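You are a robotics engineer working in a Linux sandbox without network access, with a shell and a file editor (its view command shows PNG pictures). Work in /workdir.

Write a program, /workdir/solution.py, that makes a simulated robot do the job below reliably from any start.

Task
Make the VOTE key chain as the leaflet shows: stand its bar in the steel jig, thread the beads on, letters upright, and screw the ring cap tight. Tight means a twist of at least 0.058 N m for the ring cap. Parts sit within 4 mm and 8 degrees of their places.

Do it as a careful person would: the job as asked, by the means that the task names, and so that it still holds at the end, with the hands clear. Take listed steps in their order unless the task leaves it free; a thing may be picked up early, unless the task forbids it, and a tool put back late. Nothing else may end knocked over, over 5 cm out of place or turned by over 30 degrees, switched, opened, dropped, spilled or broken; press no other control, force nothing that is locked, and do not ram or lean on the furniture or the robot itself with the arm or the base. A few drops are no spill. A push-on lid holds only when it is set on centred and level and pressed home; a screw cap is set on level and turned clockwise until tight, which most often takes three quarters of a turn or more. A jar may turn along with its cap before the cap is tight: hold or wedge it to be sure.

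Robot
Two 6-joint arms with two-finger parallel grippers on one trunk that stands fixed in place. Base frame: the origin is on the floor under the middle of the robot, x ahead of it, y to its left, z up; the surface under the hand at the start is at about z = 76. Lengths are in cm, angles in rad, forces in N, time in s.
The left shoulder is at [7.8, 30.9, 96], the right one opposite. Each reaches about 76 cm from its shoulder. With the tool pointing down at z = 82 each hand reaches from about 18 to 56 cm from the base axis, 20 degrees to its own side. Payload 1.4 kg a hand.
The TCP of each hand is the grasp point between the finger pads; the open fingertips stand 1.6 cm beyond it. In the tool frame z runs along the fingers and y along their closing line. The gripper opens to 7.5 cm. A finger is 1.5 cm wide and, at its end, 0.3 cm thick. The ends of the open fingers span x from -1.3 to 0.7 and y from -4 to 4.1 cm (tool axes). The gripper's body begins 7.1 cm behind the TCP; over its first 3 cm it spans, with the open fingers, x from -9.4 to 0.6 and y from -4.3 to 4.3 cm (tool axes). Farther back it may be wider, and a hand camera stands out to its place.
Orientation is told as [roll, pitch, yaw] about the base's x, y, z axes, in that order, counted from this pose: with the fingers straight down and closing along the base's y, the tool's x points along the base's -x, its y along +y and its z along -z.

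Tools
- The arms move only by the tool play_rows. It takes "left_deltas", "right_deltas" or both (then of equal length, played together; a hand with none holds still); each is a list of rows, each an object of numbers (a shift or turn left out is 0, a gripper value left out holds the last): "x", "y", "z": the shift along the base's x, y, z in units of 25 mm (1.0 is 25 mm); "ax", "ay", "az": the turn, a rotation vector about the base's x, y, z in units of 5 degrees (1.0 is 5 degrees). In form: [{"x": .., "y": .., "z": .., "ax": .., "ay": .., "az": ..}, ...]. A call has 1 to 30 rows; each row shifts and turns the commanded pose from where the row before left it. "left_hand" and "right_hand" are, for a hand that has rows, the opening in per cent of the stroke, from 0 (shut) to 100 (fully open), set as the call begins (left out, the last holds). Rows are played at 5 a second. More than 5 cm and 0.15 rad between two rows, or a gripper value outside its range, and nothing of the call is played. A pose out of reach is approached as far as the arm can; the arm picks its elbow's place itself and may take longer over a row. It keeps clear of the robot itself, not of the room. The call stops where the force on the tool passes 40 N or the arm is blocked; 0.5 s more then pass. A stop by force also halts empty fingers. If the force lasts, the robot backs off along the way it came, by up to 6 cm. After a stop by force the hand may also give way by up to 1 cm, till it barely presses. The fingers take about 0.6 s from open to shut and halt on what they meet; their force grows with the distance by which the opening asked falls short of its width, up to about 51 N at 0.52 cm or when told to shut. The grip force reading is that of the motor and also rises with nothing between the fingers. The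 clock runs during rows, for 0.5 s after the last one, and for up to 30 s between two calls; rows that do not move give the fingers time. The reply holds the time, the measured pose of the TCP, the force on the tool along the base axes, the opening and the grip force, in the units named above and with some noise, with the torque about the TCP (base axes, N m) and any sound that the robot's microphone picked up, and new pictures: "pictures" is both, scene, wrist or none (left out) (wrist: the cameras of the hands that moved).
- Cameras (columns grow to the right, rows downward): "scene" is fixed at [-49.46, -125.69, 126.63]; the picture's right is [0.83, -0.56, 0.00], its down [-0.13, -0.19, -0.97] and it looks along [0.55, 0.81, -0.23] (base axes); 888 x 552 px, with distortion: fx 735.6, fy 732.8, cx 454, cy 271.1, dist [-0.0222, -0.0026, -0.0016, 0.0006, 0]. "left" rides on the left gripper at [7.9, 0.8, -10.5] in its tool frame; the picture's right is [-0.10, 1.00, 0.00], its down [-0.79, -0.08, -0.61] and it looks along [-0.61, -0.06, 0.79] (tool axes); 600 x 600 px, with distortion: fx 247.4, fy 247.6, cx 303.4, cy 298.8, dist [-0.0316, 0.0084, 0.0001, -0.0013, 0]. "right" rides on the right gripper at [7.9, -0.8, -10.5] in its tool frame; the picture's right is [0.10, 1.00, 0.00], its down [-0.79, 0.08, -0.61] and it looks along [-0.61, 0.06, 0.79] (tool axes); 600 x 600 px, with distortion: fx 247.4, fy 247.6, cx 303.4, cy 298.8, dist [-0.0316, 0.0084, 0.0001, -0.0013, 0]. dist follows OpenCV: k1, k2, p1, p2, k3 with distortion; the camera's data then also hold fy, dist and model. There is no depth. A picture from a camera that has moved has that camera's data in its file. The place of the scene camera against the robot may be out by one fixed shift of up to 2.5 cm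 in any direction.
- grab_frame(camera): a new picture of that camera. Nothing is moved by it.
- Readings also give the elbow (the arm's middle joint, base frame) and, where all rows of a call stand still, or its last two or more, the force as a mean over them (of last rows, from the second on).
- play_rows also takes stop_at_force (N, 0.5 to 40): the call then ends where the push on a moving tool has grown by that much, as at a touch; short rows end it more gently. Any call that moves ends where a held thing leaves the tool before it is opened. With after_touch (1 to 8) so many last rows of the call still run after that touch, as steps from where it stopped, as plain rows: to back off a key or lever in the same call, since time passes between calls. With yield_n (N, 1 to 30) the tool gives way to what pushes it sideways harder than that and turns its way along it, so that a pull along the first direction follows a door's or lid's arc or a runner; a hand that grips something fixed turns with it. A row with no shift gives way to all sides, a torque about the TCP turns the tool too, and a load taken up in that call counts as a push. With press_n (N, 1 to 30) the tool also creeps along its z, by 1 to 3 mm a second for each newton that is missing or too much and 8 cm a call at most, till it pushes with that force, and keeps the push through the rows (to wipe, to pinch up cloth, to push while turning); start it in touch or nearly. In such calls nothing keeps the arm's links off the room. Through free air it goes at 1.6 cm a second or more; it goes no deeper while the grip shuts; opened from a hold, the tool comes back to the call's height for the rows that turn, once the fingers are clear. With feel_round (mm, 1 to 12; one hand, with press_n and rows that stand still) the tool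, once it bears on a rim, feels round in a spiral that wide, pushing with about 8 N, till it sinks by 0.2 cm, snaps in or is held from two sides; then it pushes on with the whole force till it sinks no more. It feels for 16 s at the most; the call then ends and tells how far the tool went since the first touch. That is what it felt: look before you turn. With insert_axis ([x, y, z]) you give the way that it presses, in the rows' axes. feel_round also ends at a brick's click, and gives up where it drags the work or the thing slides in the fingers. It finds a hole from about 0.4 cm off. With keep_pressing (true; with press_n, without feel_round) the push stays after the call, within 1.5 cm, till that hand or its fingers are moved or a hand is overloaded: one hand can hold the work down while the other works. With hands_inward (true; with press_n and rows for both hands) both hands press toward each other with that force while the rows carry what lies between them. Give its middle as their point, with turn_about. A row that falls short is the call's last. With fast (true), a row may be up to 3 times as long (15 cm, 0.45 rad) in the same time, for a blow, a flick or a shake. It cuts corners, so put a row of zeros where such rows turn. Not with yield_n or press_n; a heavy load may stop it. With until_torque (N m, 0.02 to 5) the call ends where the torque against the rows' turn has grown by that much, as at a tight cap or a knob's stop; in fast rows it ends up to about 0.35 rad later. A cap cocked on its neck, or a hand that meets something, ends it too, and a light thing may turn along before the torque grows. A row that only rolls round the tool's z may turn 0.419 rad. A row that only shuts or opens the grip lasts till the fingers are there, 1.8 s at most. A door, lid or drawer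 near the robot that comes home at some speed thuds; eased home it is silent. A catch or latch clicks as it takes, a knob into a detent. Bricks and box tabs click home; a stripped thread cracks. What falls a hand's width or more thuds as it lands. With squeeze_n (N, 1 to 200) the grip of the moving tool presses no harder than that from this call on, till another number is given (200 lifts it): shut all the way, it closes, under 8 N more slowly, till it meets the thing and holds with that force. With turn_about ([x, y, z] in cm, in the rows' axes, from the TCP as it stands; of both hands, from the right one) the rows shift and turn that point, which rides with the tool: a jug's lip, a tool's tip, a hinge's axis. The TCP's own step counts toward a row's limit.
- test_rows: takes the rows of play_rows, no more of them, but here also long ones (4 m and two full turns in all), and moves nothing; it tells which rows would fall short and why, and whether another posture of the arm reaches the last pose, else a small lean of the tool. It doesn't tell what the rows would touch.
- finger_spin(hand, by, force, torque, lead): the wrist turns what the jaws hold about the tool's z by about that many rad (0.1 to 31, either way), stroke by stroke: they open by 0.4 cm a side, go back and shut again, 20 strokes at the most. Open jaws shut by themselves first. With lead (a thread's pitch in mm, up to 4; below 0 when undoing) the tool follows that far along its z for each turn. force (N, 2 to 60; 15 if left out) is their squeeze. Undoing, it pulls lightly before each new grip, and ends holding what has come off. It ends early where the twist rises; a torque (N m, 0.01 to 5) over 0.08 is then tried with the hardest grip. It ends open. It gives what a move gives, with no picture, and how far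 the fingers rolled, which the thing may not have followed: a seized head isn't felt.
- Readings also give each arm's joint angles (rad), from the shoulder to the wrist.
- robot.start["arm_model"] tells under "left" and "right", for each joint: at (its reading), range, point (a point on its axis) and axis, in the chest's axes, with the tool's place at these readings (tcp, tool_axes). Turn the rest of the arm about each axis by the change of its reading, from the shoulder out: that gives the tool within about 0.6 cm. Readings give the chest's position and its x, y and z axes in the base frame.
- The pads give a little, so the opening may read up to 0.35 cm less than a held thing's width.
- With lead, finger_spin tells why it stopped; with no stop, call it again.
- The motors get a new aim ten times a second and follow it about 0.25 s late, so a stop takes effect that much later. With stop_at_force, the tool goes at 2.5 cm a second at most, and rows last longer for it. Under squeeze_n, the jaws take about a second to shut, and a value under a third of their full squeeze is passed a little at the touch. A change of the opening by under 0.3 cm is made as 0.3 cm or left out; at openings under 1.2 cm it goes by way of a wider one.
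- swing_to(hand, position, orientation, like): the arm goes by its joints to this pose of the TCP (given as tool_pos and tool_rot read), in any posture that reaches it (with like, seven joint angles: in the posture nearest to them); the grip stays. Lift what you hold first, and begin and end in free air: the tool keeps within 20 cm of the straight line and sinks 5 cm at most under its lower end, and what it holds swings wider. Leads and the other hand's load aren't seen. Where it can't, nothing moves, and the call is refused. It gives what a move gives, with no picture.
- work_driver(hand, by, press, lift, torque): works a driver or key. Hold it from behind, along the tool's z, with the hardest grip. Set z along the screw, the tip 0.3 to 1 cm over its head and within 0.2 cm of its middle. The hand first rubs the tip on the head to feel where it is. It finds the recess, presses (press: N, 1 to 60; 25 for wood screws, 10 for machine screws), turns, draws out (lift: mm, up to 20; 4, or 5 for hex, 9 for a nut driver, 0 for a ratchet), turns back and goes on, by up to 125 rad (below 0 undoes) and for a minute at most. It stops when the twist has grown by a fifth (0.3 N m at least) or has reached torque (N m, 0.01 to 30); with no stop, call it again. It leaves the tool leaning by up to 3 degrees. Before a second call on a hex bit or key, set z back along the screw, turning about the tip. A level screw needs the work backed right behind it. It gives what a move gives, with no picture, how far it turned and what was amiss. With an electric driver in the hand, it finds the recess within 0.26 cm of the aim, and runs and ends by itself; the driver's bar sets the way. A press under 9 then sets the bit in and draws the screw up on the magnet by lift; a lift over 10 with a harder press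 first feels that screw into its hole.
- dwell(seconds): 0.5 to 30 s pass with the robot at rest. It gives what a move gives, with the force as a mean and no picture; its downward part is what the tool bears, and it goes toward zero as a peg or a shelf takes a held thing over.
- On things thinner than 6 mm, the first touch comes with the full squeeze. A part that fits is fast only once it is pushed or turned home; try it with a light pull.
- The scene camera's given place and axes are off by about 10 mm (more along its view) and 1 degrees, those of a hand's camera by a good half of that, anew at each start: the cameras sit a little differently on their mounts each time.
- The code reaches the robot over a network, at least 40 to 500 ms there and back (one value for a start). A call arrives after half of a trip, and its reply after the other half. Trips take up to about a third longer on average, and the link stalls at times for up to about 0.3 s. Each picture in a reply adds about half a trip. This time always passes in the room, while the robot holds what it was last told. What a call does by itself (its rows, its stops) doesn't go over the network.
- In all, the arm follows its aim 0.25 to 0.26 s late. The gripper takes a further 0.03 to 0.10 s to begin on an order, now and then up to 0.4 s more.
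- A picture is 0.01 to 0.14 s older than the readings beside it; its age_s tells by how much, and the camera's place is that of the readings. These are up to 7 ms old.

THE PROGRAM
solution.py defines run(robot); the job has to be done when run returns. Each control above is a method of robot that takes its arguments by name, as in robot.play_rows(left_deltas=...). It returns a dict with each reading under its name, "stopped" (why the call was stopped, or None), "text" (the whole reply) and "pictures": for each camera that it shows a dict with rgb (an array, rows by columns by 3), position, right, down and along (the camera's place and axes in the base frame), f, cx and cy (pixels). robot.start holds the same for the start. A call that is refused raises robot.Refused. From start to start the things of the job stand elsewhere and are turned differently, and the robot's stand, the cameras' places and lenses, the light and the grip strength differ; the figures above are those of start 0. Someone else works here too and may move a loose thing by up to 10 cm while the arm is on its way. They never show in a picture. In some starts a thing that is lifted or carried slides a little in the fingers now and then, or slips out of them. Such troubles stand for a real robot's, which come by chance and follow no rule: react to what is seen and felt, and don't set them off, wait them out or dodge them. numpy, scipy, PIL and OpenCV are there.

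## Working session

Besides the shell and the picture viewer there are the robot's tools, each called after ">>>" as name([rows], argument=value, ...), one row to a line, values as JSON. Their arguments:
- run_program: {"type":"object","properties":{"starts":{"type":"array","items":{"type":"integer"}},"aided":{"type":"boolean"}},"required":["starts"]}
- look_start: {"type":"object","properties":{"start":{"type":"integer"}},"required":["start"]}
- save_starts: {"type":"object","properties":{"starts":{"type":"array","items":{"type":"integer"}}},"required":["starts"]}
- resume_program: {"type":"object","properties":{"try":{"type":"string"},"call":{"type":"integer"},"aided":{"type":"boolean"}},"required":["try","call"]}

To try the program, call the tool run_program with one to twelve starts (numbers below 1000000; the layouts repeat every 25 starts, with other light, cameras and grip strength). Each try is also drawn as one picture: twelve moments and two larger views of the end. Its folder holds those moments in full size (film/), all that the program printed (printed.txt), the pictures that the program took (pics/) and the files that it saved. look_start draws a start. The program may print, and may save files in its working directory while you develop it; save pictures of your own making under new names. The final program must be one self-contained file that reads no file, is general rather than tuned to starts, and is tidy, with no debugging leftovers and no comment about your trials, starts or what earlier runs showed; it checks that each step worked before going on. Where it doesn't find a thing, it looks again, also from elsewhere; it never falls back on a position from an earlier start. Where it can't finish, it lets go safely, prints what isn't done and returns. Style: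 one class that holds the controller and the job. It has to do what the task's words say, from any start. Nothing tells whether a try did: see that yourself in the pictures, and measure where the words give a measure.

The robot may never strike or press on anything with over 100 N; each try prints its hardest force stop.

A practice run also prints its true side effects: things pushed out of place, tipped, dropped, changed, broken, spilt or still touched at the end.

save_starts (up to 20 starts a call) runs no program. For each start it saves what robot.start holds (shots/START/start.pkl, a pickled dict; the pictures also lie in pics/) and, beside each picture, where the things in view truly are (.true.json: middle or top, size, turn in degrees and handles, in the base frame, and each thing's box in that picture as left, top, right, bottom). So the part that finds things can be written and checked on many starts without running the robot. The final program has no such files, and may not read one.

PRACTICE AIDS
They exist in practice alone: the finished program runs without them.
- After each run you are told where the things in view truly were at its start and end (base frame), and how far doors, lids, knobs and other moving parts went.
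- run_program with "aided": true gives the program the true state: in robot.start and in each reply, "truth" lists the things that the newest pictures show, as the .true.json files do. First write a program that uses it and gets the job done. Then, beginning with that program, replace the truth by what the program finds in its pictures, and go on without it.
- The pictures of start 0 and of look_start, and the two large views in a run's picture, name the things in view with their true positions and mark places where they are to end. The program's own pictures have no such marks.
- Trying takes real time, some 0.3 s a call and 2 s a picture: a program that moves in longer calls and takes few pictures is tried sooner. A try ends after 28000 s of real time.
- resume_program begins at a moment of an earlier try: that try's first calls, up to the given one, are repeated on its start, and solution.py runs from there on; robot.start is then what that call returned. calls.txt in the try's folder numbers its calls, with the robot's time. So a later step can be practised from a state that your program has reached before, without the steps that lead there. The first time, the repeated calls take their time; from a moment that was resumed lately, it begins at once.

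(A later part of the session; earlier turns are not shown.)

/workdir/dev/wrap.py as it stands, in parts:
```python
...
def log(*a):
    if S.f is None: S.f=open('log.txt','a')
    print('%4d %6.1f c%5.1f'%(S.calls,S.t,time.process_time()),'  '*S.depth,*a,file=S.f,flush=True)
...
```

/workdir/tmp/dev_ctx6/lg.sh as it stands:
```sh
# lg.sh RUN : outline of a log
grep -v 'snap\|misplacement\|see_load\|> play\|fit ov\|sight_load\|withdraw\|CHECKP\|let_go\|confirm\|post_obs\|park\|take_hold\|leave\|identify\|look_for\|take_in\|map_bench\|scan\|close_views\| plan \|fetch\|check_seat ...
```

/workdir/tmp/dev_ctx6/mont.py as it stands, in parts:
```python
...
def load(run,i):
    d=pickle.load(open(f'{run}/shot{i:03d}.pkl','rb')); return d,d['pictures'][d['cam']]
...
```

```bash
cd /workdir; cat runs/023_start20/log.txt | sed 's/ c *[0-9.]*  */ /; s/  */ /g' | cut -c1-400
```

```text
 121 212.7 rest age 0.025 keys ['stopped', 'text', 'taken', 'truth', 'pictures'] taken s 0.53 rd [2.19 4.67] q [ 0.83 1.23 0.57 0.63 -0.26 0.35] cam [39.9 9.98 86.54]
 124 216.8 d0 now age 0.043 keys s 0.20 rd [ 4.81 21.47] q [ 0.84 1.24 0.56 0.65 -0.26 0.36] cam [39.5 10.22 86.44]
 125 216.8 d0 now age 0.015 keys s 0.53 rd [ 3.5 21.89] q [ 0.84 1.24 0.56 0.65 -0.26 0.36] cam [39.49 10.21 86.43]
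 126 216.8 d0 now age 0.045 keys s 0.53 rd [ 2.92 17.56] q [ 0.84 1.24 0.56 0.65 -0.26 0.36] cam [39.49 10.21 86.44]
 127 216.8 d0 +0.3 age 0.026 keys s 0.53 rd [1.31 3.8 ] q [ 0.84 1.24 0.55 0.65 -0.26 0.36] cam [39.54 10.28 86.56]
 128 216.8 d0 +0.5 age 0.03 keys s 0.52 rd [1.31 3.89] q [ 0.84 1.24 0.55 0.65 -0.26 0.36] cam [39.55 10.28 86.56]
 129 216.8 d0 +1.0 age 0.028 keys s 0.54 rd [1.45 3.94] q [ 0.84 1.24 0.55 0.65 -0.26 0.36] cam [39.55 10.29 86.56]
 130 216.8 d0 +2.0 age 0.025 keys s 0.54 rd [1.45 3.94] q [ 0.84 1.24 0.55 0.65 -0.26 0.36] cam [39.55 10.29 86.56]
 133 225.3 d5 now age 0.022 keys s 0.50 rd [-1.31 0.58] q [ 0.84 0.92 1.15 0.37 -0.27 0.36] cam [36.2 6.81 86.87]
 134 225.3 d5 now age 0.018 keys s 0.51 rd [-1.31 0.58] q [ 0.84 0.92 1.15 0.37 -0.27 0.36] cam [36.2 6.81 86.87]
 135 225.3 d5 now age 0.024 keys s 0.50 rd [-1.31 0.58] q [ 0.84 0.92 1.15 0.37 -0.27 0.36] cam [36.2 6.81 86.87]
 136 225.3 d5 +0.3 age 0.042 keys s 0.51 rd [-1.31 0.58] q [ 0.84 0.92 1.15 0.37 -0.27 0.36] cam [36.2 6.81 86.87]
 137 225.3 d5 +0.5 age 0.026 keys s 0.48 rd [-1.31 0.58] q [ 0.84 0.92 1.15 0.37 -0.27 0.36] cam [36.2 6.81 86.87]
 138 225.3 d5 +1.0 age 0.041 keys s 0.49 rd [-1.31 0.72] q [ 0.84 0.92 1.15 0.37 -0.27 0.36] cam [36.21 6.82 86.87]
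 139 225.3 d5 +2.0 age 0.038 keys s 0.49 rd [-1.17 0.72] q [ 0.84 0.92 1.15 0.37 -0.27 0.36] cam [36.21 6.82 86.87]
 142 233.6 d0 now age 0.021 keys s 0.09 rd [-0.44 13.2 ] q [ 0.84 1.25 0.53 0.65 -0.26 0.36] cam [39.69 10.43 86.6 ]
 143 233.6 d0 now age 0.017 keys s 0.08 rd [0.89 8.55] q [ 0.84 1.25 0.53 0.66 -0.26 0.36] cam [39.59 10.3 86.55]
 144 233.6 d0 now age 0.023 keys s 0.20 rd [ 3.94 23.8 ] q [ 0.84 1.25 0.53 0.66 -0.27 0.36] cam [39.58 10.29 86.55]
 145 233.6 d0 +0.3 age 0.038 keys s 0.53 rd [ 1.61 13.06] q [ 0.84 1.25 0.53 0.66 -0.27 0.36] cam [39.55 10.28 86.56]
 146 233.6 d0 +0.5 age 0.042 keys s 0.49 rd [0.58 4.25] q [ 0.84 1.25 0.53 0.66 -0.26 0.36] cam [39.63 10.34 86.67]
 147 233.6 d0 +1.0 age 0.023 keys s 0.50 rd [0.72 4.39] q [ 0.84 1.25 0.52 0.66 -0.26 0.36] cam [39.64 10.35 86.67]
 148 233.6 d0 +2.0 age 0.034 keys s 0.51 rd [0.72 4.53] q [ 0.84 1.25 0.52 0.66 -0.26 0.36] cam [39.64 10.35 86.67]
 151 241.9 d5 now age 0.04 keys s 0.50 rd [-0.72 0.44] q [ 0.85 0.91 1.18 0.35 -0.27 0.36] cam [35.89 6.63 86.48]
 152 241.9 d5 now age 0.036 keys s 0.51 rd [-0.72 0.44] q [ 0.85 0.91 1.18 0.35 -0.27 0.36] cam [35.89 6.63 86.48]
 153 241.9 d5 now age 0.043 keys s 0.51 rd [-0.58 0.44] q [ 0.85 0.92 1.18 0.35 -0.27 0.36] cam [35.89 6.64 86.48]
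 154 241.9 d5 +0.3 age 0.027 keys s 0.50 rd [-0.58 0.58] q [ 0.85 0.92 1.18 0.35 -0.27 0.36] cam [35.89 6.64 86.48]
 155 241.9 d5 +0.5 age 0.021 keys s 0.50 rd [-0.58 0.58] q [ 0.85 0.92 1.18 0.35 -0.27 0.36] cam [35.89 6.64 86.48]
 156 241.9 d5 +1.0 age 0.023 keys s 0.50 rd [-0.72 0.58] q [ 0.85 0.91 1.18 0.35 -0.27 0.36] cam [35.89 6.64 86.48]
 157 241.9 d5 +2.0 age 0.043 keys s 0.50 rd [-0.58 0.58] q [ 0.85 0.92 1.18 0.35 -0.27 0.36] cam [35.9 6.65 86.48]
```

```bash
cd /workdir
grep -v "^ *File\|^    \|Traceback\|>snap\|see_load\|sight_load\|post_obs\|confirm\|CHECK\|withdraw\|park\|leave\|let_go\|take_hold\| plan \|fetch" runs/020_start5/log.txt | sed -n '/stand_bar/,$p' | sed 's/ c *[0-9.]*  */ /; s/  */ /g; s/| bar.*//; s/shift \[[^]]*\]//; s/M \[[^]]*\]//; s/ z\[[^]]*\]//g' | cut -c1-130 | awk '/feed/{f=1} /pick/{f=0} f||/TRUTH|square|thread/' | head -220
```

```text
 74 124.0 feed right [[ 44.18 -13.24 78.2 ]] [[ 44.18 -13.24 76.8 ]] {} 1.40 0.90 0.07
 75 126.4 > play r 8 p [ 44.51 -14.74 86.97] F [ 1.2 0.9 -0.5]  w 0.3 30.7 
 76 130.8 > play l 18 p [48.77 0.2 95.96] F [-5.1 0.8 -2.2]  w 7.51 0.1 
 77 132.3 > play r 5 p [ 44.42 -14.75 86.03] F [-0.3 0.5 2.1]  w 0.3 31.0 
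 78 132.3 fit ov5 bar_model(0.0,) r s=0.34 turn 0.0  rda [0.11 0. 0. ]
 78 132.3 truth bar[ 44.5 -14.6 85.3] y-142.0 t1 err[-0.2 -1.2 1.3] dyaw5 tilt0 | 
 78 132.3 fit ov6 jig_model r s=0.57 turn 0.0  rda [-1.76 0.14 -0. ]
 79 132.3 fit ov7 jig_model l s=0.61 turn 0.0  rda [ 4.32 2.07 -0. ]
 79 132.3 fit ov8 bar_model(0.0,) l s=0.57 turn 0.0  rda [ 0.73 -0.7 0.04]
 79 132.3 truth bar[ 44.5 -14.6 85.3] y-142.0 t1 err[0.7 0.5 0.6] dyaw5 tilt0 | 
 80 134.2 > play r 5 p [ 44.45 -14.78 86.06] F [-0.8 -0.3 2.5]  w 0.3 31.4 
 81 134.2 fit ov9 bar_model(0.0,) r s=0.36 turn 0.0  rda [ 0.1 -0.8 0.03]
 81 134.2 truth bar[ 44.5 -14.6 85.4] y-142.0 t1 err[ 0.7 0.3 -0.8] dyaw5 tilt0 | 
 81 134.2 fit ov10 jig_model r s=0.56 turn 0.0  rda [-0.36 -0. -0. ]
 82 134.2 fit ov11 jig_model l s=0.60 turn 0.0  rda [ 4.5 1.86 -0. ]
 82 134.2 fit ov12 bar_model(0.0,) l s=0.56 turn 0.0  rda [-0.18 0.32 -0.06]
 82 134.2 truth bar[ 44.5 -14.6 85.4] y-142.0 t1 err[ 0.5 0.7 -0.5] dyaw5 tilt0 | 
 83 136.1 > play r 5 p [ 44.48 -14.89 85.97] F [-1.7 0.5 0. ]  w 0.3 30.9 
 84 136.1 fit ov13 bar_model(0.0,) r s=0.34 turn 0.0  rda [-0.26 1.31 -0.05]
 84 136.1 truth bar[ 44.6 -14.8 85.3] y-143.0 t1 err[0.3 1.3 0.8] dyaw6 tilt0 | 
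 84 136.1 fit ov14 jig_model r s=0.59 turn 0.0  rda [-0.12 0.02 -0. ]
 85 136.1 fit ov15 jig_model l s=0.59 turn 0.0  rda [ 4.5 1.89 -0. ]
 85 136.1 fit ov16 bar_model(0.0,) l s=0.55 turn 0.0  rda [-0.21 -0.35 0.16]
 85 136.1 truth bar[ 44.6 -14.8 85.3] y-143.0 t1 err[0.1 1.4 0.4] dyaw6 tilt0 | 
 86 139.4 > play r 12 p [ 44.57 -14.9 83.91] F [-0.6 0.7 2.7]  w 0.3 31.4 
 87 140.4 > play r 1 {'right_hand': 17.33} p [ 44.53 -14.9 83.86] F [-1.1 -0.2 0.6]  w 1.3 0.1 
 88 142.5 > play r 8 p [ 40.77 -13.73 83.71] F [3. 1.8 0. ]  w 1.3 0.0 
 90 142.5 check_seated bar ({hand=right},{hand=left})
 91 146.8 > play r 16 p [ 29.63 -43.27 96.41] F [ 0.6 0.6 -1.8]  w 1.3 0.0 
 92 148.8 > play l 7 p [ 42.79 -14.65 87.7 ] F [ 0. 0.1 -0.5]  w 7.51 0.1 
 94 152.6 > play l 14 p [ 42.94 -16.36 88.04] F [ 2.8 -3.3 -1.3]  w 7.51 0.1 
 96 155.3 > play l 9 p [ 43.82 -16.89 87.91] F [-2.3 4.7 -0.9]  w 7.51 0.1 
 97 155.3 TRUTH jig[ 44.6 -14.7 77.1] y44.0 t0 err[0.1 0.3 0. ] dyaw-1 tilt0 
 97 155.3 thread first round
 108 183.2 feed right [[ 44.18 -13.24 90.3 ]] [[ 44.18 -13.24 80.15]] {} 1.10 0.60 0.12
 109 186.6 > play r 13 p [ 44.44 -15.11 93.58] F [0.1 0. 2.3]  w 1.62 31.5 
 110 190.9 > play l 18 p [ 41.42 -4.29 100.16] F [-3. 1.4 -1. ]  w 7.51 0.0 
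 111 192.5 > play r 5 p [ 44.45 -15.11 92.09] F [0.5 0.6 0.8]  w 1.62 31.2 
 112 192.5 fit ov21 round_model r s=0.29 turn 0.0  rda [0.67 3.49 0. ]
 112 192.5 truth first round[ 44.5 -14.7 91.4] y-137.0 t1 err[-0.8 0.3 -0.2] dyaw45 tilt1 
 112 192.5 fit ov22 stack_model([], 7.8000 r s=0.66 turn 0.0  rda [ 1. 0.86 -0.1 ]
 113 192.5 fit ov23 stack_model([], 7.8000 l s=0.71 turn 0.0  rda [-0.58 -2.24 0.2 ]
 113 192.5 fit ov24 round_model l s=0.23 turn 0.0  rda [-2.51 1.53 1.9 ]
 113 192.5 truth first round[ 44.5 -14.7 91.4] y-137.0 t1 err[-0.1 -0.6 -1. ] dyaw45 tilt1 
 114 194.3 > play r 5 p [ 44.63 -14.95 91.85] F [ 0.3 -0.5 2.2]  w 1.62 30.8 
 115 194.3 fit ov25 round_model r s=0.41 turn 0.0  rda [-0.01 1.15 0. ]
 115 194.3 truth first round[ 44.7 -14.6 91.2] y-137.0 t0 err[-0.3 0.2 -0.2] dyaw45 tilt0 
 115 194.3 fit ov26 stack_model([], 7.8000 r s=0.67 turn 0.0  rda [ 1. -0.59 0.09]
 116 194.3 fit ov27 stack_model([], 7.8000 l s=0.72 turn 0.0  rda [ 0. 0.57 -0.05]
 116 194.3 fit ov28 round_model l s=0.46 turn 0.0  rda [ 0.47 -0.34 -0.34]
 116 194.3 truth first round[ 44.7 -14.6 91.2] y-137.0 t0 err[1. 0.3 0.2] dyaw45 tilt0 
 117 196.1 > play r 5 p [ 44.44 -15.17 91.69] F [1.2 0.4 2. ]  w 1.62 31.2 
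 118 196.1 fit ov29 round_model r s=0.50 turn 0.0  rda [-0.52 -0.35 0. ]
 118 196.1 truth first round[ 44.4 -14.7 91. ] y-137.0 t1 err[ 2.6 -1.3 0.3] dyaw45 tilt0 
 118 196.1 fit ov30 stack_model([], 7.8000 r s=0.70 turn 0.0  rda [-1.36 0.63 -0.09]
 119 196.1 fit ov31 stack_model([], 7.8000 l s=0.75 turn 0.0  rda [ 0. 0.93 -0.08]
 119 196.1 fit ov32 round_model l s=0.38 turn 0.0  rda [ 0.18 0.2 -0.22]
 119 196.1 truth first round[ 44.4 -14.7 91. ] y-137.0 t1 err[ 1.5 -0.5 -0.1] dyaw45 tilt0 
 120 199.0 > play r 10 p [ 44.51 -15. 89.81] F [0. 0.2 1.1]  w 1.62 30.9 
 121 204.1 > play r 23 {'stop_at_force': 20.0} p [ 44.56 -14.83 80.59] F [-1.4 -1.2 1.8]  w 1.62 30.5 
 122 205.1 > play r 1 {'right_hand': 36.0} p [ 44.39 -14.84 80.51] F [1.7 0.7 0. ]  w 2.7 0.1 
 123 207.3 > play r 8 p [ 42.41 -16.58 83.15] F [ 4. 0.3 -1.8]  w 2.7 0.0 
 125 207.3 check_seated first round ({hand=right},{hand=left})
 125 207.3 TRUTH jig[ 44.6 -14.7 77.1] y44.0 t0 err[0.1 0.3 0. ] dyaw-1 tilt0 
 125 207.3 thread E
 160 259.7 feed right [[ 44.18 -13.24 90.45]] [[ 44.18 -13.24 81.7 ]] {} 1.10 0.60 0.12
 161 263.0 > play r 12 p [ 44.57 -14.57 93.07] F [-3.9 -0.1 -0.3]  w 1.65 31.0 
 162 267.3 > play l 18 p [ 41.24 -4.25 100.18] F [-3.3 2. -0.3]  w 2.65 0.1 
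 163 268.7 > play r 4 p [ 44.65 -14.89 91.89] F [-0.1 0.9 2.1]  w 1.65 31.3 
 164 268.7 fit ov42 cube_model('E',) r s=0.53 turn 0.0  rda [-0.16 -0.19 0. ]
 164 268.7 truth E[ 44.4 -14.6 91.3] y43.0 t0 err[1.1 0.4 0.2] dyaw-0 tilt0 
 164 268.7 fit ov43 stack_model([], 7.8000 r s=0.62 turn 0.0  rda [-0.74 0.75 -0.1 ]
 165 268.7 fit ov44 stack_model([], 7.8000 l s=0.72 turn 0.0  rda [ 0.58 1.31 -0.12]
 165 268.7 fit ov45 cube_model('E',) l s=0.35 turn 0.0  rda [ 0.14 0.01 -0.14]
 165 268.7 truth E[ 44.4 -14.6 91.3] y43.0 t0 err[ 0.5 0.7 -0.4] dyaw-0 tilt0 
 166 270.7 > play r 6 p [ 44.7 -15.09 91.88] F [-1.5 0.1 0.1]  w 1.65 30.9 
 167 270.7 fit ov46 cube_model('E',) r s=0.53 turn 0.0  rda [ 0. -0.19 0. ]
 167 270.7 truth E[ 44.5 -14.8 91.2] y43.0 t0 err[-0.1 0.6 0.3] dyaw-0 tilt1 
 167 270.7 fit ov47 stack_model([], 7.8000 r s=0.68 turn 0.0  rda [-0. 0.26 -0.03]
 168 270.7 fit ov48 stack_model([], 7.8000 l s=0.73 turn 0.0  rda [ 0.4 1.31 -0.12]
 168 270.7 fit ov49 cube_model('E',) l s=0.35 turn 0.0  rda [-0.01 -0.02 0.01]
 168 270.7 truth E[ 44.5 -14.8 91.2] y43.0 t0 err[-0.1 0.5 0. ] dyaw-0 tilt1 
 169 272.8 > play r 6 p [ 44.81 -15.09 91.94] F [-1.3 0.2 1.2]  w 1.65 30.8 
 170 272.8 fit ov50 cube_model('E',) r s=0.53 turn 0.0  rda [ 0.05 -0.19 0. ]
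 170 272.8 truth E[ 44.6 -14.8 91.3] y43.0 t0 err[-0.1 0.5 -0.5] dyaw-0 tilt0 
 170 272.8 fit ov51 stack_model([], 7.8000 r s=0.62 turn 0.0  rda [ 0.26 -0.6 0.08]
 171 272.8 fit ov52 stack_model([], 7.8000 l s=0.72 turn 0.0  rda [ 0.4 1.31 -0.12]
 171 272.8 fit ov53 cube_model('E',) l s=0.35 turn 0.0  rda [-0.03 -0.08 0.05]
 171 272.8 truth E[ 44.6 -14.8 91.3] y43.0 t0 err[ 0.2 0.5 -0.1] dyaw-0 tilt0 
 172 275.9 > play r 11 p [ 44.9 -15.03 90.04] F [-0.1 -0.1 0.2]  w 1.65 31.2 
 173 280.5 > play r 20 {'stop_at_force': 20.0} p [ 44.89 -14.76 82.54] F [-0.5 -0.1 1.2]  w 1.65 30.9 
 174 281.4 > play r 1 {'right_hand': 34.67} p [ 44.88 -14.72 82.36] F [0.9 0.7 0.4]  w 2.65 0.0 
 175 283.6 > play r 8 p [ 42.09 -17.26 82.41] F [ 2.7 0.8 -0.8]  w 2.65 0.1 
 177 283.6 check_seated E ({hand=right},{hand=left})
 177 283.6 TRUTH jig[ 44.6 -14.7 77.1] y44.0 t0 err[0.1 0.3 0. ] dyaw-1 tilt0 
 177 283.6 square_up E
 177 283.6 TRUTH jig[ 44.6 -14.7 77.1] y44.0 t0 err[0.1 0.3 0. ] dyaw-1 tilt0 
 177 283.6 thread T
 190 303.1 feed right [[ 44.18 -13.24 90.45]] [[ 44.18 -13.24 83.4 ]] {} 1.10 0.60 0.12
 191 306.7 > play r 14 p [ 44.65 -14.95 93.22] F [3.6 2. 0.1]  w 1.65 30.5 
 192 311.1 > play l 18 p [41.27 -4.36 99.81] F [-4.6 2.6 -0.5]  w 2.65 0.0 
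 193 312.6 > play r 5 p [ 44.43 -15.03 92.08] F [ 0.8 -0.2 1.5]  w 1.65 30.1 
 194 312.6 fit ov58 cube_model('T',) r s=0.62 turn 0.0  rda [ 0.32 -0.16 0. ]
 194 312.6 truth T[ 44.5 -14.5 91.4] y-137.0 t0 err[-0.6 -0.9 1.6] dyaw-0 tilt1 
 194 312.6 fit ov59 stack_model([], 7.8000 r s=0.66 turn 0.0  rda [-0. 1.25 -0.15]
 195 312.6 fit ov60 stack_model([], 7.8000 l s=0.73 turn 0.0  rda [ 0.01 1.49 -0.13]
 195 312.6 fit ov61 cube_model('T',) l s=0.52 turn 0.0  rda [ 1.68 -0.98 -1.3 ]
 195 312.6 truth T[ 44.5 -14.5 91.4] y-137.0 t0 err[ 0.6 0.4 -0. ] dyaw-0 tilt1 
 196 314.5 > play r 5 p [ 44.47 -15.17 92. ] F [-0.3 0.6 0.7]  w 1.65 30.4 
 197 314.5 fit ov62 cube_model('T',) r s=0.61 turn 0.0  rda [-0.05 -0. -0. ]
 197 314.5 truth T[ 44.6 -14.7 91.4] y-137.0 t0 err[-0. 0.9 -0.8] dyaw-0 tilt1 
 197 314.5 fit ov63 stack_model([], 7.8000 r s=0.66 turn 0.0  rda [-0.24 -0. -0. ]
 198 314.5 fit ov64 stack_model([], 7.8000 l s=0.72 turn 0.0  rda [ 0.19 1.67 -0.15]
 198 314.5 fit ov65 cube_model('T',) l s=0.45 turn 0.0  rda [-0.02 0.34 -0.06]
 198 314.5 truth T[ 44.6 -14.7 91.4] y-137.0 t0 err[-0.3 1. -0.4] dyaw-0 tilt1 
 199 317.7 > play r 12 p [ 44.48 -15.26 90.05] F [-0.8 0.1 1.5]  w 1.65 30.3 
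 200 321.3 > play r 15 {'stop_at_force': 20.0} p [ 44.45 -15.16 84.01] F [0.1 0.4 1.6]  w 1.65 30.6 
 201 322.4 > play r 1 {'right_hand': 30.67} p [ 44.39 -15.15 83.92] F [ 0.6 -0.1 0. ]  w 2.27 0.1 
 202 324.8 > play r 9 p [ 41.5 -17.9 83.66] F [ 3.9 1.3 -0.5]  w 2.27 0.1 
 204 324.8 check_seated T ({hand=right},{hand=left})
 204 324.8 TRUTH jig[ 44.6 -14.7 77.1] y44.0 t0 err[0.1 0.3 0. ] dyaw-1 tilt0 
 204 324.8 square_up T
 204 324.8 TRUTH jig[ 44.6 -14.7 77.1] y44.0 t0 err[0.1 0.3 0. ] dyaw-1 tilt0 
 204 324.8 thread O
 240 387.4 feed right [[ 44.18 -13.24 90.45]] [[ 44.18 -13.24 85.1 ]] {} 1.10 0.60 0.12
 241 393.0 > play r 23 p [ 44.56 -14.89 93.13] F [-3.5 -1.2 -0.5]  w 1.65 29.9 
 242 394.5 > play l 4 p [ 38.62 -5.56 100.11] F [ 3. -2. 1.4]  w 2.65 0.0 
 243 395.6 > play r 3 p [ 44.6 -14.93 92.5 ] F [0. 0. 0.9]  w 1.65 30.3 
 244 395.6 fit ov75 cube_model('O',) r s=0.64 turn 0.0  rda [-0.67 -0. -0. ]
 244 395.6 truth O[ 44.5 -14.7 91.6] y43.0 t1 err[-0.9 -0.1 1.7] dyaw0 tilt180 
 244 395.6 fit ov76 stack_model([], 7.8000 r s=0.61 turn 0.0  rda [-0.62 0.48 -0.04]
 245 395.6 fit ov77 stack_model([], 7.8000 l s=0.78 turn 0.0  rda [-0.74 1.5 -0.12]
 245 395.6 fit ov78 cube_model('O',) l s=0.22 turn 0.0  rda [ 1.36 -1.14 -0.55]
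 245 395.6 truth O[ 44.5 -14.7 91.6] y43.0 t1 err[-1.6 0. 1.3] dyaw0 tilt180 
 246 398.0 > play r 6 p [ 44.73 -14.93 92.58] F [0.7 1.3 1.2]  w 1.65 30.3 
 247 398.0 fit ov79 cube_model('O',) r s=0.64 turn 0.0  rda [ 0.1 -0.51 0. ]
 247 398.0 truth O[ 44.6 -14.7 91.7] y43.0 t1 err[-1.6 -0.2 0.7] dyaw0 tilt180 
 247 398.0 fit ov80 stack_model([], 7.8000 r s=0.55 turn 0.0  rda [-0.24 0.22 -0.02]
 248 398.0 fit ov81 stack_model([], 7.8000 l s=0.78 turn 0.0  rda [-0.56 1.86 -0.16]
 248 398.0 fit ov82 cube_model('O',) l s=0.23 turn 0.0  rda [ 1.32 -0.79 -0.58]
 248 398.0 truth O[ 44.6 -14.7 91.6] y43.0 t1 err[-1.8 -0.1 1.6] dyaw0 tilt180 
 249 400.1 > play r 6 p [ 44.83 -14.92 92.49] F [-0.5 0.4 1.9]  w 1.65 30.3 
 250 400.1 fit ov83 cube_model('O',) r s=0.63 turn 0.0  rda [-0.31 0.35 -0. ]
 250 400.1 truth O[ 44.7 -14.7 91.6] y43.0 t1 err[-1.4 -0.1 0.9] dyaw0 tilt180 
 250 400.1 fit ov84 stack_model([], 7.8000 r s=0.58 turn 0.0  rda [-0.5 -0.02 0. ]
 251 400.1 fit ov85 stack_model([], 7.8000 l s=0.77 turn 0.0  rda [-0.56 1.86 -0.16]
 251 400.1 fit ov86 cube_model('O',) l s=0.23 turn 2.4  rda [ 1.83 -1.16 -0.78]
 251 400.1 truth O[ 44.7 -14.7 91.6] y43.0 t1 err[-1.8 0.3 1. ] dyaw0 tilt180 
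 252 403.5 > play r 13 p [ 44.92 -14.83 90.24] F [-0.3 -0.2 1.1]  w 1.65 30.2 
 253 406.3 > play r 11 {'stop_at_force': 20.0} p [ 45. -14.72 85.91] F [ 0.4 -0.4 2. ]  w 1.65 30.4 
 254 407.3 > play r 1 {'right_hand': 34.67} p [ 45. -14.72 85.91] F [-0.2 0. 0.8]  w 2.65 0.0 
 255 409.5 > play r 8 p [ 42.18 -17.45 85.82] F [4.3 3.2 0.1]  w 2.65 0.0 
 257 409.5 check_seated O ({hand=right},{hand=left})
 257 409.5 TRUTH jig[ 44.7 -14.8 77.1] y47.0 t0 err[-0.9 1.2 0. ] dyaw-4 tilt0 
 257 409.5 square_up O
 257 409.5 TRUTH jig[ 44.7 -14.8 77.1] y47.0 t0 err[-0.9 1.2 0. ] dyaw-4 tilt0 
 257 409.5 thread V
 268 425.5 feed right [[ 44.18 -13.24 90.45]] [[ 44.18 -13.24 86.8 ]] {} 1.10 0.60 0.12
 269 428.4 > play r 10 p [ 44.54 -14.76 92.88] F [3. 0.6 0.1]  w 1.65 30.7 
 270 432.1 > play l 15 p [ 40.43 2.92 101.83] F [-3.7 0.7 -0.9]  w 2.65 0.0 
 271 433.5 > play r 4 p [ 44.4 -14.73 92.13] F [0. 0. 1.4]  w 1.65 31.8 
 272 433.5 fit ov91 cube_model('V',) r s=0.64 turn 0.0  rda [-0.26 -0. -0. ]
 272 433.5 truth V[ 44.3 -14.6 91.4] y134.0 t0 err[-0.4 1.5 0.8] dyaw0 tilt1 
 272 433.5 fit ov92 stack_model([(functool r s=0.59 turn 0.0  rda [-0.36 1.09 -0.15]
 273 433.5 fit ov93 stack_model([(functool l s=0.60 turn 0.0  rda [ 0.76 2.24 -0.19]
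 273 433.5 fit ov94 cube_model('V',) l s=0.38 turn 0.0  rda [ 0.49 -0.26 -0.43]
 273 433.5 truth V[ 44.3 -14.6 91.4] y134.0 t0 err[-0.6 1.8 -0.2] dyaw0 tilt1 
 274 435.6 > play r 6 p [ 44.63 -15. 92.03] F [-0.5 0. 1.2]  w 1.65 31.1 
 275 435.6 fit ov95 cube_model('V',) r s=0.63 turn 0.0  rda [ 0.05 -0.32 0. ]
 275 435.6 truth V[ 44.4 -14.7 91.3] y134.0 t1 err[ 0.7 0. -0.5] dyaw-0 tilt1 
 275 435.6 fit ov96 stack_model([(functool r s=0.53 turn 0.0  rda [-1.14 -0.75 0.1 ]
 276 435.6 fit ov97 stack_model([(functool l s=0.61 turn 0.0  rda [ 0.76 2.24 -0.19]
 276 435.6 fit ov98 cube_model('V',) l s=0.38 turn 0.0  rda [ 0.33 -0.3 -0.25]
 276 435.6 truth V[ 44.4 -14.7 91.3] y134.0 t1 err[ 0.3 1.4 -0. ] dyaw-0 tilt1 
 277 437.7 > play r 6 p [ 44.8 -15.09 92.12] F [0.1 0.1 1.9]  w 1.65 30.0 
 278 437.7 fit ov99 cube_model('V',) r s=0.59 turn 0.0  rda [-0.2 0.16 -0. ]
 278 437.7 truth V[ 44.6 -14.8 91.4] y134.0 t1 err[0.2 1.4 0. ] dyaw-1 tilt1 
 278 437.7 fit ov100 stack_model([(functool r s=0.59 turn 0.0  rda [-0.38 -0.14 0.02]
 279 437.7 fit ov101 stack_model([(functool l s=0.60 turn 0.0  rda [ 0.76 2.06 -0.17]
 279 437.7 fit ov102 cube_model('V',) l s=0.40 turn 0.0  rda [-0.08 -0.17 0.12]
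 279 437.7 truth V[ 44.6 -14.8 91.4] y134.0 t1 err[-0.1 1.6 -0.1] dyaw-1 tilt1 
 280 440.8 > play r 11 p [ 44.65 -15.13 90. ] F [ 0.2 -0.8 1.5]  w 1.65 30.5 
 281 442.7 > play r 7 {'stop_at_force': 20.0} p [ 44.79 -15.06 87.45] F [0.3 0.4 1.6]  w 1.65 31.0 
 282 443.7 > play r 1 {'right_hand': 34.67} p [ 44.79 -15.03 87.39] F [-3.6 -1. 0.4]  w 2.67 0.0 
 283 446.1 > play r 9 p [ 42.06 -17.87 87.13] F [ 0.8 0.1 -0.1]  w 2.67 0.0 
 285 446.1 check_seated V ({hand=right},{hand=left})
 285 446.1 TRUTH jig[ 44.7 -14.8 77.1] y47.0 t0 err[-0.9 1.2 0. ] dyaw-4 tilt0 
 285 446.1 square_up V
 286 448.3 > play r 6 {'right_hand': 38.67} p [ 44.61 -14.67 91.77] F [-4.7 -2. -1. ]  w 2.97 0.0 
 287 449.7 > play r 4 p [ 44.34 -14.71 89.36] F [ 0.3 -0.1 1.8]  w 2.97 0.1 
 288 449.7 fit ov103 cube_model('V',) r s=0.57 turn 0.0  rda [-1.25 -0.22 -0. ]
 288 449.7 truth V[ 44.6 -14.9 86.5] y134.0 t0 err[0.1 2.3 0.5] dyaw-7 tilt0 
 289 451.8 > play r 7 p [ 44.59 -15.02 87.17] F [-4.3 -0.5 -0.1]  w 2.97 0.2 
 290 451.8 fit ov104 cube_model('V',) r s=0.62 turn 0.0  rda [-1.45 -0. -0. ]
 290 451.8 truth V[ 44.6 -14.9 86.5] y134.0 t0 err[0.1 2.3 0.5] dyaw-7 tilt0 
 291 453.7 > play r 6 p [ 44.9 -15.1 87.34] F [1.6 0.6 2.2]  w 2.97 0.1 
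 292 455.1 > play r 1 {'squeeze_n': 35.0, 'right_hand': 0.0} p [ 44.96 -15.15 87.26] F [-0.4 0.3 1.2]  w 1.67 30.6 
 293 456.2 > play r 2 p [ 45.05 -15.16 87.38] F [-1.5 -0.1 0.5]  w 1.67 31.3 
 294 457.2 > play r 1 {'right_hand': 34.67} p [ 45.04 -15.15 87.38] F [-1.5 0.3 0.2]  w 2.67 0.1 
 295 459.4 > play r 8 p [ 42.28 -17.98 87.17] F [3.1 0.5 0. ]  w 2.67 0.0 
 296 459.4 check_seated V ({hand=right})
 297 462.4 > play r 11 p [ 45.17 -12.51 91.5 ] F [0.8 0.6 2.2]  w 2.67 0.1 
 299 466.1 > play r 14 p [ 29.64 -42.88 96.29] F [-0.8 0. -1.9]  w 2.67 0.1 
 300 468.1 > play l 7 p [ 42.42 -15.01 96.14] F [-3.1 2.9 0.5]  w 2.65 0.0 
 302 471.0 > play l 10 p [ 43.13 -16.53 96.27] F [ 1.1 -0.3 0.7]  w 2.65 0.1 
 303 471.0 TRUTH jig[ 44.7 -14.8 77.1] y47.0 t0 err[-0.9 1.2 0. ] dyaw-4 tilt0 
 303 471.0 thread last round
 314 492.6 feed right [[ 44.18 -13.24 90.3 ]] [[ 44.18 -13.24 88.35]] {} 1.10 0.60 0.12
 315 496.2 > play r 13 p [ 44.09 -14.76 92.85] F [-0.8 -0.1 1.2]  w 1.62 31.2 
 316 500.5 > play l 18 p [44.25 -3.92 99.79] F [-2.7 0.8 -0.5]  w 2.65 0.0 
 317 501.8 > play r 4 p [ 44.03 -14.92 91.67] F [0.8 0.7 1.3]  w 1.62 31.1 
 318 501.8 fit ov109 round_model r s=0.49 turn 0.0  rda [-0.15 -1.33 0. ]
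 318 501.8 truth last round[ 44.2 -14.5 90.8] y30.0 t0 err[-0.6 -0.7 1.1] dyaw-32 tilt0 
 318 501.8 fit ov110 stack_model([(functool r s=0.44 turn 0.0  rda [-2.88 0.49 -0.09]
 319 501.8 fit ov111 stack_model([(functool l s=0.50 turn 0.0  rda [ 2.83 1.48 -0.18]
 319 501.8 fit ov112 round_model l s=0.38 turn 0.0  rda [ 1.75 -1.18 -1.47]
 319 501.8 truth last round[ 44.2 -14.5 90.8] y30.0 t0 err[-0.4 3. -0. ] dyaw-32 tilt0 
 320 504.1 > play r 7 p [ 44.37 -15.31 92.09] F [-0.6 -0.2 1.2]  w 1.62 31.1 
 321 504.1 fit ov113 round_model r s=0.56 turn 0.0  rda [-0.25 -0.48 -0. ]
 321 504.1 truth last round[ 44.5 -14.9 91.2] y30.0 t0 err[-0. 2.8 -0.2] dyaw-32 tilt0 
```

```bash
cd /workdir; sed -n '/thread O/,/feed right/p' runs/020_start5/log.txt | grep -v ">snap\|see_load\|confirm\|CHECK" | sed 's/ c *[0-9.]*  */ /; s/  */ /g; s/shift \[[^]]*\]//; s/ z\[[^]]*\]//g' | cut -c1-210; python3 - <<'EOF'
import json,glob
for s in range(25):
    f=glob.glob('/workdir/shots/%d/pics/*scene.true.json'%s)[0]; d=json.load(open(f)); d=d if isinstance(d,list) else d.get('things',d)
    print(s,[(t['name'][:9],t.get('yaw')) for t in d if t['name'] in('key chain bar','bead board')],end='; ')
EOF
```

```text
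 204 324.8 thread O
 204 324.8 fetch O list8 92.45
 204 324.8 plan O list8 92.45 set
 204 324.8 = plan {key=(right,(letters,21)) grasp={key=(letters,21) opening=2.90 cost=0.00} to=[[ 41. -27. 76.85]] final=False}
 204 324.8 pick O right {key=(letters,21) opening=2.90 cost=0.00}
 205 332.0 > play r 19 {'right_hand': 38.67} p [38.02 2.13 82.07] F [-2.2 -2.5 2.5] M [-0.07 0. -0.03] w 2.86 0.1 
 206 332.0 fit ov66 cube_model('O',) r s=0.42 turn 0.0  rda [-0.63 -0.32 -0. ]
 206 332.0 truth O[38.9 1.9 76.8] y-83.0 t90 err[-0.4 0.2 1.6] dyaw-1 tilt90 | bar[ 44.6 -14.7 83.2] y-136.0 t0 err[0.1 0.3 0. ] dyaw-1 tilt0
 207 333.1 > play r 2 p [37.98 2.1 81.44] F [-1.3 -1.9 2.3] M [-0.02 0. -0.03] w 2.86 0.0 
 207 333.1 take_hold O right {key=(letters,21) opening=2.90 cost=0.00}
 208 334.2 > play r 3 p [38. 2.12 79.48] F [-1.4 -1.7 1.4] M [-0.02 0.06 -0.04] w 2.86 0.1 
 209 334.2 fit ov67 cube_model('O',) r s=0.38 turn 0.0  rda [-0.73 -2. -0. ]
 209 334.2 truth O[38.9 1.9 76.8] y-83.0 t90 err[-0.4 0.2 1.6] dyaw-1 tilt90 | bar[ 44.6 -14.7 83.2] y-136.0 t0 err[0.1 0.3 0. ] dyaw-1 tilt0
 210 336.3 > play r 7 p [38.15 1.97 77.2 ] F [-2.4 -1.3 3.2] M [-0.02 0.02 -0.03] w 2.86 0.0 
 211 336.3 fit ov68 cube_model('O',) r s=0.37 turn 0.0  rda [ 0.1 -1.15 -0. ]
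 211 336.3 truth O[38.9 1.9 76.8] y-83.0 t90 err[-0.4 0.2 1.6] dyaw-1 tilt90 | bar[ 44.6 -14.7 83.2] y-136.0 t0 err[0.1 0.3 0. ] dyaw-1 tilt0
 212 338.1 > play r 5 p [38.21 1.97 77.17] F [-5.3 -3.1 6.5] M [ 0.01 0.01 -0.1 ] w 2.86 0.5 
 213 339.3 > play r 1 {'squeeze_n': 35.0, 'right_hand': 0.0} p [38.27 2.04 77.18] F [-1.5 -2.2 2.7] M [-0.03 -0.02 -0.04] w 1.65 30.4 
 214 341.2 > play r 7 p [38.35 2.18 80. ] F [ 0.3 -0.6 -2.8] M [0.05 0.01 0.02] w 1.65 30.0 
 215 341.2 fit ov69 cube_model('O',) r s=0.28 turn 0.0  rda [ 0.95 2.16 -0. ]
 215 341.2 truth O[39. 2.1 79.6] y-1.0 t89 err[-1.6 2.2 3.5] dyaw6 tilt90 | bar[ 44.6 -14.7 83.2] y-136.0 t0 err[0.1 0.3 0. ] dyaw-1 tilt0
 215 341.2 put_down right [[ 41. -27. 76.85]]
 216 343.6 > play r 30 p [32.2 3.31 82.82] F [ 0.7 2.3 -2.2] M [0.01 0.01 0.03] w 1.65 30.2 
 217 344.8 > play r 3 p [38. 3.28 79.34] F [-1.5 -2.5 2.5] M [ 0.02 0.04 -0.06] w 1.65 30.1 
 218 351.3 > play r 30 p [ 39.27 -11.52 78.91] F [ 2. 1.4 -1.8] M [-0.02 -0.07 0.05] w 1.65 31.0 
 219 357.9 > play r 30 p [ 40.44 -26.59 78.68] F [ 1.6 -0.1 -0.1] M [-0.04 0.05 0.01] w 1.65 29.7 
 220 359.3 > play r 4 p [ 40.55 -28.64 78.64] F [-3.3 1.4 0.5] M [-0.02 -0.01 0.04] w 1.65 29.8 
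 221 359.3 fit ov70 cube_model('O',) r s=0.43 turn 0.0  rda [ 0.31 0.67 -0. ]
 221 359.3 truth O[ 40.9 -28.5 78. ] y-92.0 t1 err[-0.4 0.4 2.7] dyaw-0 tilt1 | bar[ 44.7 -14.8 83.2] y-133.0 t0 err[-0.9 1.2 0. ] dyaw-4 tilt0
 222 361.2 > play r 6 p [ 40.52 -28.45 77.53] F [-2.7 -1.4 6.6] M [-0.11 0.06 0.05] w 1.65 30.0 
 222 361.2 let_go right [[ 41. -27. 76.85]]
 223 362.1 > play r 1 {'right_hand': 34.67} p [ 40.81 -28.44 77.58] F [-0.8 -1.9 6.8] M [-0.07 0.09 0.13] w 2.65 0.1 
 223 362.1 withdraw right
 224 364.5 > play r 9 p [ 40.76 -28.43 81.52] F [ 1.4 -0.4 -2.4] M [-0.04 0. 0.03] w 2.67 0.0 
 224 364.5 find_again O
 225 367.0 > play r 9 p [ 42.22 -31.91 84.91] F [ 2.8 0.7 -0.7] M [ 0.02 -0.01 -0.01] w 2.67 0.0 
 227 370.2 > play r 12 p [ 45.17 -27.9 84.71] F [ 3.5 0.2 -0.8] M [0.01 0.06 0. ] w 2.67 0.0 
 229 373.5 > play r 12 p [ 41.91 -23.95 84.78] F [-0.9 0.1 0.1] M [ 0. -0.03 -0.01] w 2.67 0.1 
 230 373.5 identify (O) ({hand=right},{hand=right},{hand=right}) ([ 41. -27. 76.85]) 0.36
 230 373.5 = identify ()
 230 373.5 plan O list8 92.45 set
 230 373.5 = plan {key=(right,(letters,2)) grasp={key=(letters,2) opening=2.90 cost=0.00} to=[[ 44.18 -13.24 85.1 ]] final=True}
 230 373.5 pick O right {key=(letters,2) opening=2.90 cost=0.00}
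 231 379.6 > play r 23 {'right_hand': 38.67} p [ 40.54 -27.93 82.38] F [-3.2 -0.8 0.6] M [ 0.09 -0.02 0.03] w 2.97 0.1 
 232 379.6 fit ov71 cube_model('O',) r s=0.53 turn 0.0  rda [-0.3 -0.83 0. ]
 232 379.6 truth O[ 40.9 -28.5 76.8] y-92.0 t0 err[-0.9 -0.1 2.5] dyaw-0 tilt180 | bar[ 44.7 -14.8 83.2] y-133.0 t0 err[-0.9 1.2 0. ] dyaw-4 tilt0
 233 380.7 > play r 2 p [ 40.34 -27.87 81.79] F [ 1.2 -0.7 0.4] M [0. 0.02 0.05] w 2.97 0.0 
 233 380.7 take_hold O right {key=(letters,2) opening=2.90 cost=0.00}
 234 381.9 > play r 3 p [ 40.31 -27.84 79.79] F [ 0.1 -0.4 2. ] M [0.05 0.04 0.04] w 2.97 0.0 
 235 381.9 fit ov72 cube_model('O',) r s=0.54 turn 0.0  rda [0.32 0. 0. ]
 235 381.9 truth O[ 40.9 -28.5 76.8] y-92.0 t0 err[-0.9 -0.1 2.5] dyaw-0 tilt180 | bar[ 44.7 -14.8 83.2] y-133.0 t0 err[-0.9 1.2 0. ] dyaw-4 tilt0
 236 384.0 > play r 7 p [ 40.65 -28.02 77.74] F [0. 0.6 1.3] M [ 0.06 0.03 -0.02] w 2.97 0.1 
 237 384.0 fit ov73 cube_model('O',) r s=0.51 turn 0.0  rda [-0. 0.95 -0. ]
 237 384.0 truth O[ 40.9 -28.5 76.8] y-92.0 t0 err[-0.9 -0.1 2.5] dyaw-0 tilt180 | bar[ 44.7 -14.8 83.2] y-133.0 t0 err[-0.9 1.2 0. ] dyaw-4 tilt0
 238 385.7 > play r 1 {'squeeze_n': 35.0, 'right_hand': 0.0} p [ 40.62 -28.09 77.64] F [-1.1 0.8 0.6] M [ 0.03 0. -0.01] w 1.65 30.5 
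 239 387.4 > play r 6 p [ 40.62 -28.22 80.35] F [ 0.2 0.9 -2.5] M [-0.06 -0.04 -0.02] w 1.65 31.1 
 240 387.4 fit ov74 cube_model('O',) r s=0.61 turn 0.0  rda [ 0.26 0.16 -0. ]
 240 387.4 truth O[ 40.9 -28.6 79.5] y-92.0 t0 err[-0.7 -0.3 2.7] dyaw0 tilt179 | bar[ 44.7 -14.8 83.2] y-133.0 t0 err[-0.9 1.2 0. ] dyaw-4 tilt0
 240 387.4 = fetch (right,[[ 44.18 -13.24 85.1 ]])
 240 387.4 feed right [[ 44.18 -13.24 90.45]] [[ 44.18 -13.24 85.1 ]] {} 1.10 0.60 0.12
0 [('key chain', -90.0), ('bead boar', -90.0)]; 1 [('key chain', -90.0), ('bead boar', -90.0)]; 2 [('key chain', -90.0), ('bead boar', -90.0)]; 3 [('key chain', -90.0), ('bead boar', -90.0)]; 4 [('key chain', -90.0), ('bead boar', -90.0)]; 5 [('key chain', -90.0), ('bead boar', -90.0)]; 6 [('key chain', -90.0), ('bead boar', -90.0)]; 7 [('key chain', -90.0), ('bead boar', -90.0)]; 8 [('key chain', -90.0), ('bead boar', -90.0)]; 9 [('key chain', -90.0), ('bead boar', -90.0)]; 10 [('key chain', -90.0), ('bead boar', -90.0)]; 11 [('key chain', -90.0), ('bead boar', -90.0)]; 12 [('key chain', -90.0), ('bead boar', -90.0)]; 13 [('key chain', -90.0), ('bead boar', -90.0)]; 14 [('key chain', -90.0), ('bead boar', -90.0)]; 15 [('key chain', -90.0), ('bead boar', -90.0)]; 16 [('key chain', -90.0), ('bead boar', -90.0)]; 17 [('key chain', -87.0), ('bead boar', -87.0)]; 18 [('key chain', -90.0)]; 19 [('key chain', -90.0), ('bead boar', -90.0)]; 20 [('key chain', -90.0), ('bead boar', -90.0)]; 21 [('key chain', -90.0), ('bead boar', -90.0)]; 22 [('key chain', -90.0), ('bead boar', -90.0)]; 23 [('key chain', -90.0), ('bead boar', -90.0)]; 24 [('key chain', -90.0), ('bead boar', -90.0)]; 
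```

```bash
cd /workdir; grep "^ 21[5-9] " runs/020_start5/log.txt | grep play; sed -n '214,221p' runs/020_start5/calls.txt; ls runs/020_start5/ck*; cat > solution.py <<'EOF'
import sys; sys.path.insert(0,'/workdir/dev')
from wrap import *
@guarded
def run(robot):
    log(robot.start['text'])
    log({k:v for k,v in robot.start.items() if k not in('pictures','truth','text','arm_model')})
EOF
```

```text
 216  343.6 c 57.8        > play r 30  p [32.2   3.31 82.82] F [ 0.7  2.3 -2.2] M [0.01 0.01 0.03] w 1.65 30.2  
 217  344.8 c 57.8        > play r 3  p [38.    3.28 79.34] F [-1.5 -2.5  2.5] M [ 0.02  0.04 -0.06] w 1.65 30.1  
 218  351.3 c 57.8        > play r 30  p [ 39.27 -11.52  78.91] F [ 2.   1.4 -1.8] M [-0.02 -0.07  0.05] w 1.65 31.0  
 219  357.9 c 57.8        > play r 30  p [ 40.44 -26.59  78.68] F [ 1.6 -0.1 -0.1] M [-0.04  0.05  0.01] w 1.65 29.7  
214 341.2 s play_rows
215 341.3 s grab_frame
216 343.6 s play_rows
217 344.8 s play_rows
218 351.3 s play_rows
219 357.9 s play_rows
220 359.3 s play_rows
221 359.3 s grab_frame
runs/020_start5/ck_stand_bar1_97.pkl
runs/020_start5/ck_survey0_64.pkl
runs/020_start5/ck_thread2_125.pkl
runs/020_start5/ck_thread3_177.pkl
runs/020_start5/ck_thread4_204.pkl
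runs/020_start5/ck_thread5_257.pkl
runs/020_start5/ck_thread6_285.pkl
runs/020_start5/ck_thread7_331.pkl
```

>>> resume_program(try="020_start5", call=216, aided=true)

```text
start 5: the program ran to its end; ended at 344 s after 0 calls; force stops 0; side effects: kc bead o is still touched; picture: runs/024_start5/film.png
truly, at the start (base frame, cm): beading jig middle [44.6, -14.7, 77.1], turned 44.0 degrees; key chain bar middle [48.6, -3.8, 83.2], turned -90.0 degrees; round bead middle [39.8, 7.1, 76.7], turned -3.0 degrees; gold e bead middle [51.9, 19.7, 76.8], turned 32.0 degrees; red t bead middle [41.3, 20.0, 76.8], turned -120.0 degrees; silver o bead middle [38.9, 1.9, 76.8], turned -83.0 degrees; blue v bead middle [44.2, 0.4, 77.6], turned 160.0 degrees; round bead middle [45.3, -5.9, 77.5], turned 163.0 degrees; ring cap middle [41.2, -6.7, 76.7], turned 79.0 degrees; bead board middle [46.0, 6.0, 77.0], turned -90.0 degrees; key chain leaflet middle [61.0, -5.0, 90.5], turned -90.0 degrees; kitchen scale tare button middle [65.9, 26.5, 77.9], slid to -0.0 (shut 0.0, open 0.2)
truly, at the end (base frame, cm): beading jig middle [44.6, -14.7, 77.1], turned 44.0 degrees; key chain bar middle [44.6, -14.7, 83.2], turned -136.0 degrees; round bead middle [39.8, 7.1, 76.7], turned -3.0 degrees; gold e bead middle [44.6, -14.7, 81.4], turned 42.0 degrees; red t bead middle [44.6, -14.7, 83.1], turned -137.0 degrees; silver o bead middle [32.8, 3.3, 82.3], turned -3.0 degrees; blue v bead middle [44.3, 0.2, 77.6], turned 160.0 degrees; round bead middle [44.6, -14.6, 79.9], turned -137.0 degrees; ring cap middle [41.2, -6.8, 76.7], turned 76.0 degrees; bead board middle [46.1, 5.7, 77.0], turned -90.0 degrees; key chain leaflet middle [61.0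, -5.0, 90.5], turned -90.0 degrees; letter mould right edge middle [74.4, -1.8, 76.5], turned to 0.0 degrees (shut 0.0, open 80.0); letter mould middle [74.5, 5.0, 76.5], turned -90.0 degrees; kitchen scale tare button middle [65.9, 26.5, 77.9], slid to -0.0 (shut 0.0, open 0.2); letter mould left edge middle [74.3, 11.6, 76.5], turned to 0.0 degrees (shut 0.0, open 80.0)
truly, parts that move: kitchen scale tare button slides from 0 (shut) to 2 (open) mm: -0 at the start, -0 to -0 on the way, -0 at the end; letter mould left edge turns from 0 (shut) to 80 (open) degrees: 0 at the start, 0 to 0 on the way, 0 at the end; letter mould right edge turns from 0 (shut) to 80 (open) degrees: 0 at the start, 0 to 0 on the way, 0 at the end
calls 0 t 0 cpu 1
```

```bash
cd /workdir; cat runs/024_start5/log.txt | cut -c1-1500
```

```text
   0    0.0 c  0.6  time_s: 343.6
left_tool_pos: [41.32, -4.41, 99.85]
left_tool_rot: [-0.039, -1.094, -1.333]
left_wrist_force: [0.5, -0.1, 0.4]
left_ft_torque: [0.03, 0.0, 0.03]
left_width: 2.65
left_finger_force: 0.0
left_joint angles: [0.586, 0.269, 0.0, 1.77, 0.166, 0.887, -0.415]
left_elbow: [13.49, 24.99, 121.51]
right_tool_pos: [32.21, 3.3, 82.82]
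right_tool_rot: [-0.126, -1.147, 0.23]
right_wrist_force: [1.7, 1.9, -2.9]
right_ft_torque: [-0.01, 0.02, 0.08]
right_width: 1.65
right_finger_force: 29.8
right_joint angles: [1.192, 0.499, 0.0, 2.253, -0.405, 2.52, 0.618]
right_elbow: [11.39, -16.41, 119.19]
right hand out of reach, approached as far as the arm can: row 3 (row 3: the arm would meet the robot's body; short by 1.5 cm and 0.0 rad)
right joints allow a turn about the tool's z of: [0.0, -1.571]
chest position: [-0.0, -0.01, 96.0]
chest axes: [[1.0, 0.0, 0.0], [0.0, 1.0, 0.0], [0.0, 0.0, 1.0]]
   0    0.0 c  0.6  {'stopped': None, 'time_s': 343.6, 'left_tool_pos': [41.32, -4.41, 99.85], 'left_tool_rot': [-0.039, -1.094, -1.333], 'left_wrist_force': [0.5, -0.1, 0.4], 'left_ft_torque': [0.03, 0.0, 0.03], 'left_width': 2.65, 'left_finger_force': 0.0, 'left_joint angles': [0.586, 0.269, 0.0, 1.77, 0.166, 0.887, -0.415], 'left_elbow': [13.49, 24.99, 121.51], 'right_tool_pos': [32.21, 3.3, 82.82], 'right_tool_rot': [-0.126, -1.147, 0.23], 'right_wrist_force': [1.7, 1.9, -2.9], 'right_ft_torque': [-0.01, 0.02, 0.08], 'right_width': 1.65, 'right_finger_force': 29.8, 'right_joint angles': [1.192, 0.499, 0.0, 2.253, -0.405, 2.52, 0.618], 'right_elbow': [11.39, -16.41, 119.19], 'right hand out of reach, approached as far as the arm can': "row 3 (row 3: the arm would meet the robot's body; short by 1.5 cm and 0.0 rad)", "right joints allow a turn about the tool's z of": [0.0, -1.571], 'chest position': [-0.0, -0.01, 96.0], 'chest axes': [[1.0, 0.0, 0.0], [0.0, 1.0, 0.0], [0.0, 0.0, 1.0]]}
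```

```bash
cd /workdir
python3 - <<'EOF'
import cv2,numpy as np,glob
a=cv2.imread('start0/pics/000_scene.png'); f=sorted(glob.glob('runs/024_start5/film/*'))[-1]; b=cv2.imread(f); b=cv2.resize(b,(int(b.shape[1]*552/b.shape[0]),552))
cv2.imwrite('tmp/a.jpg',np.hstack([a,b]))
EOF
```

```text
(no output)
```

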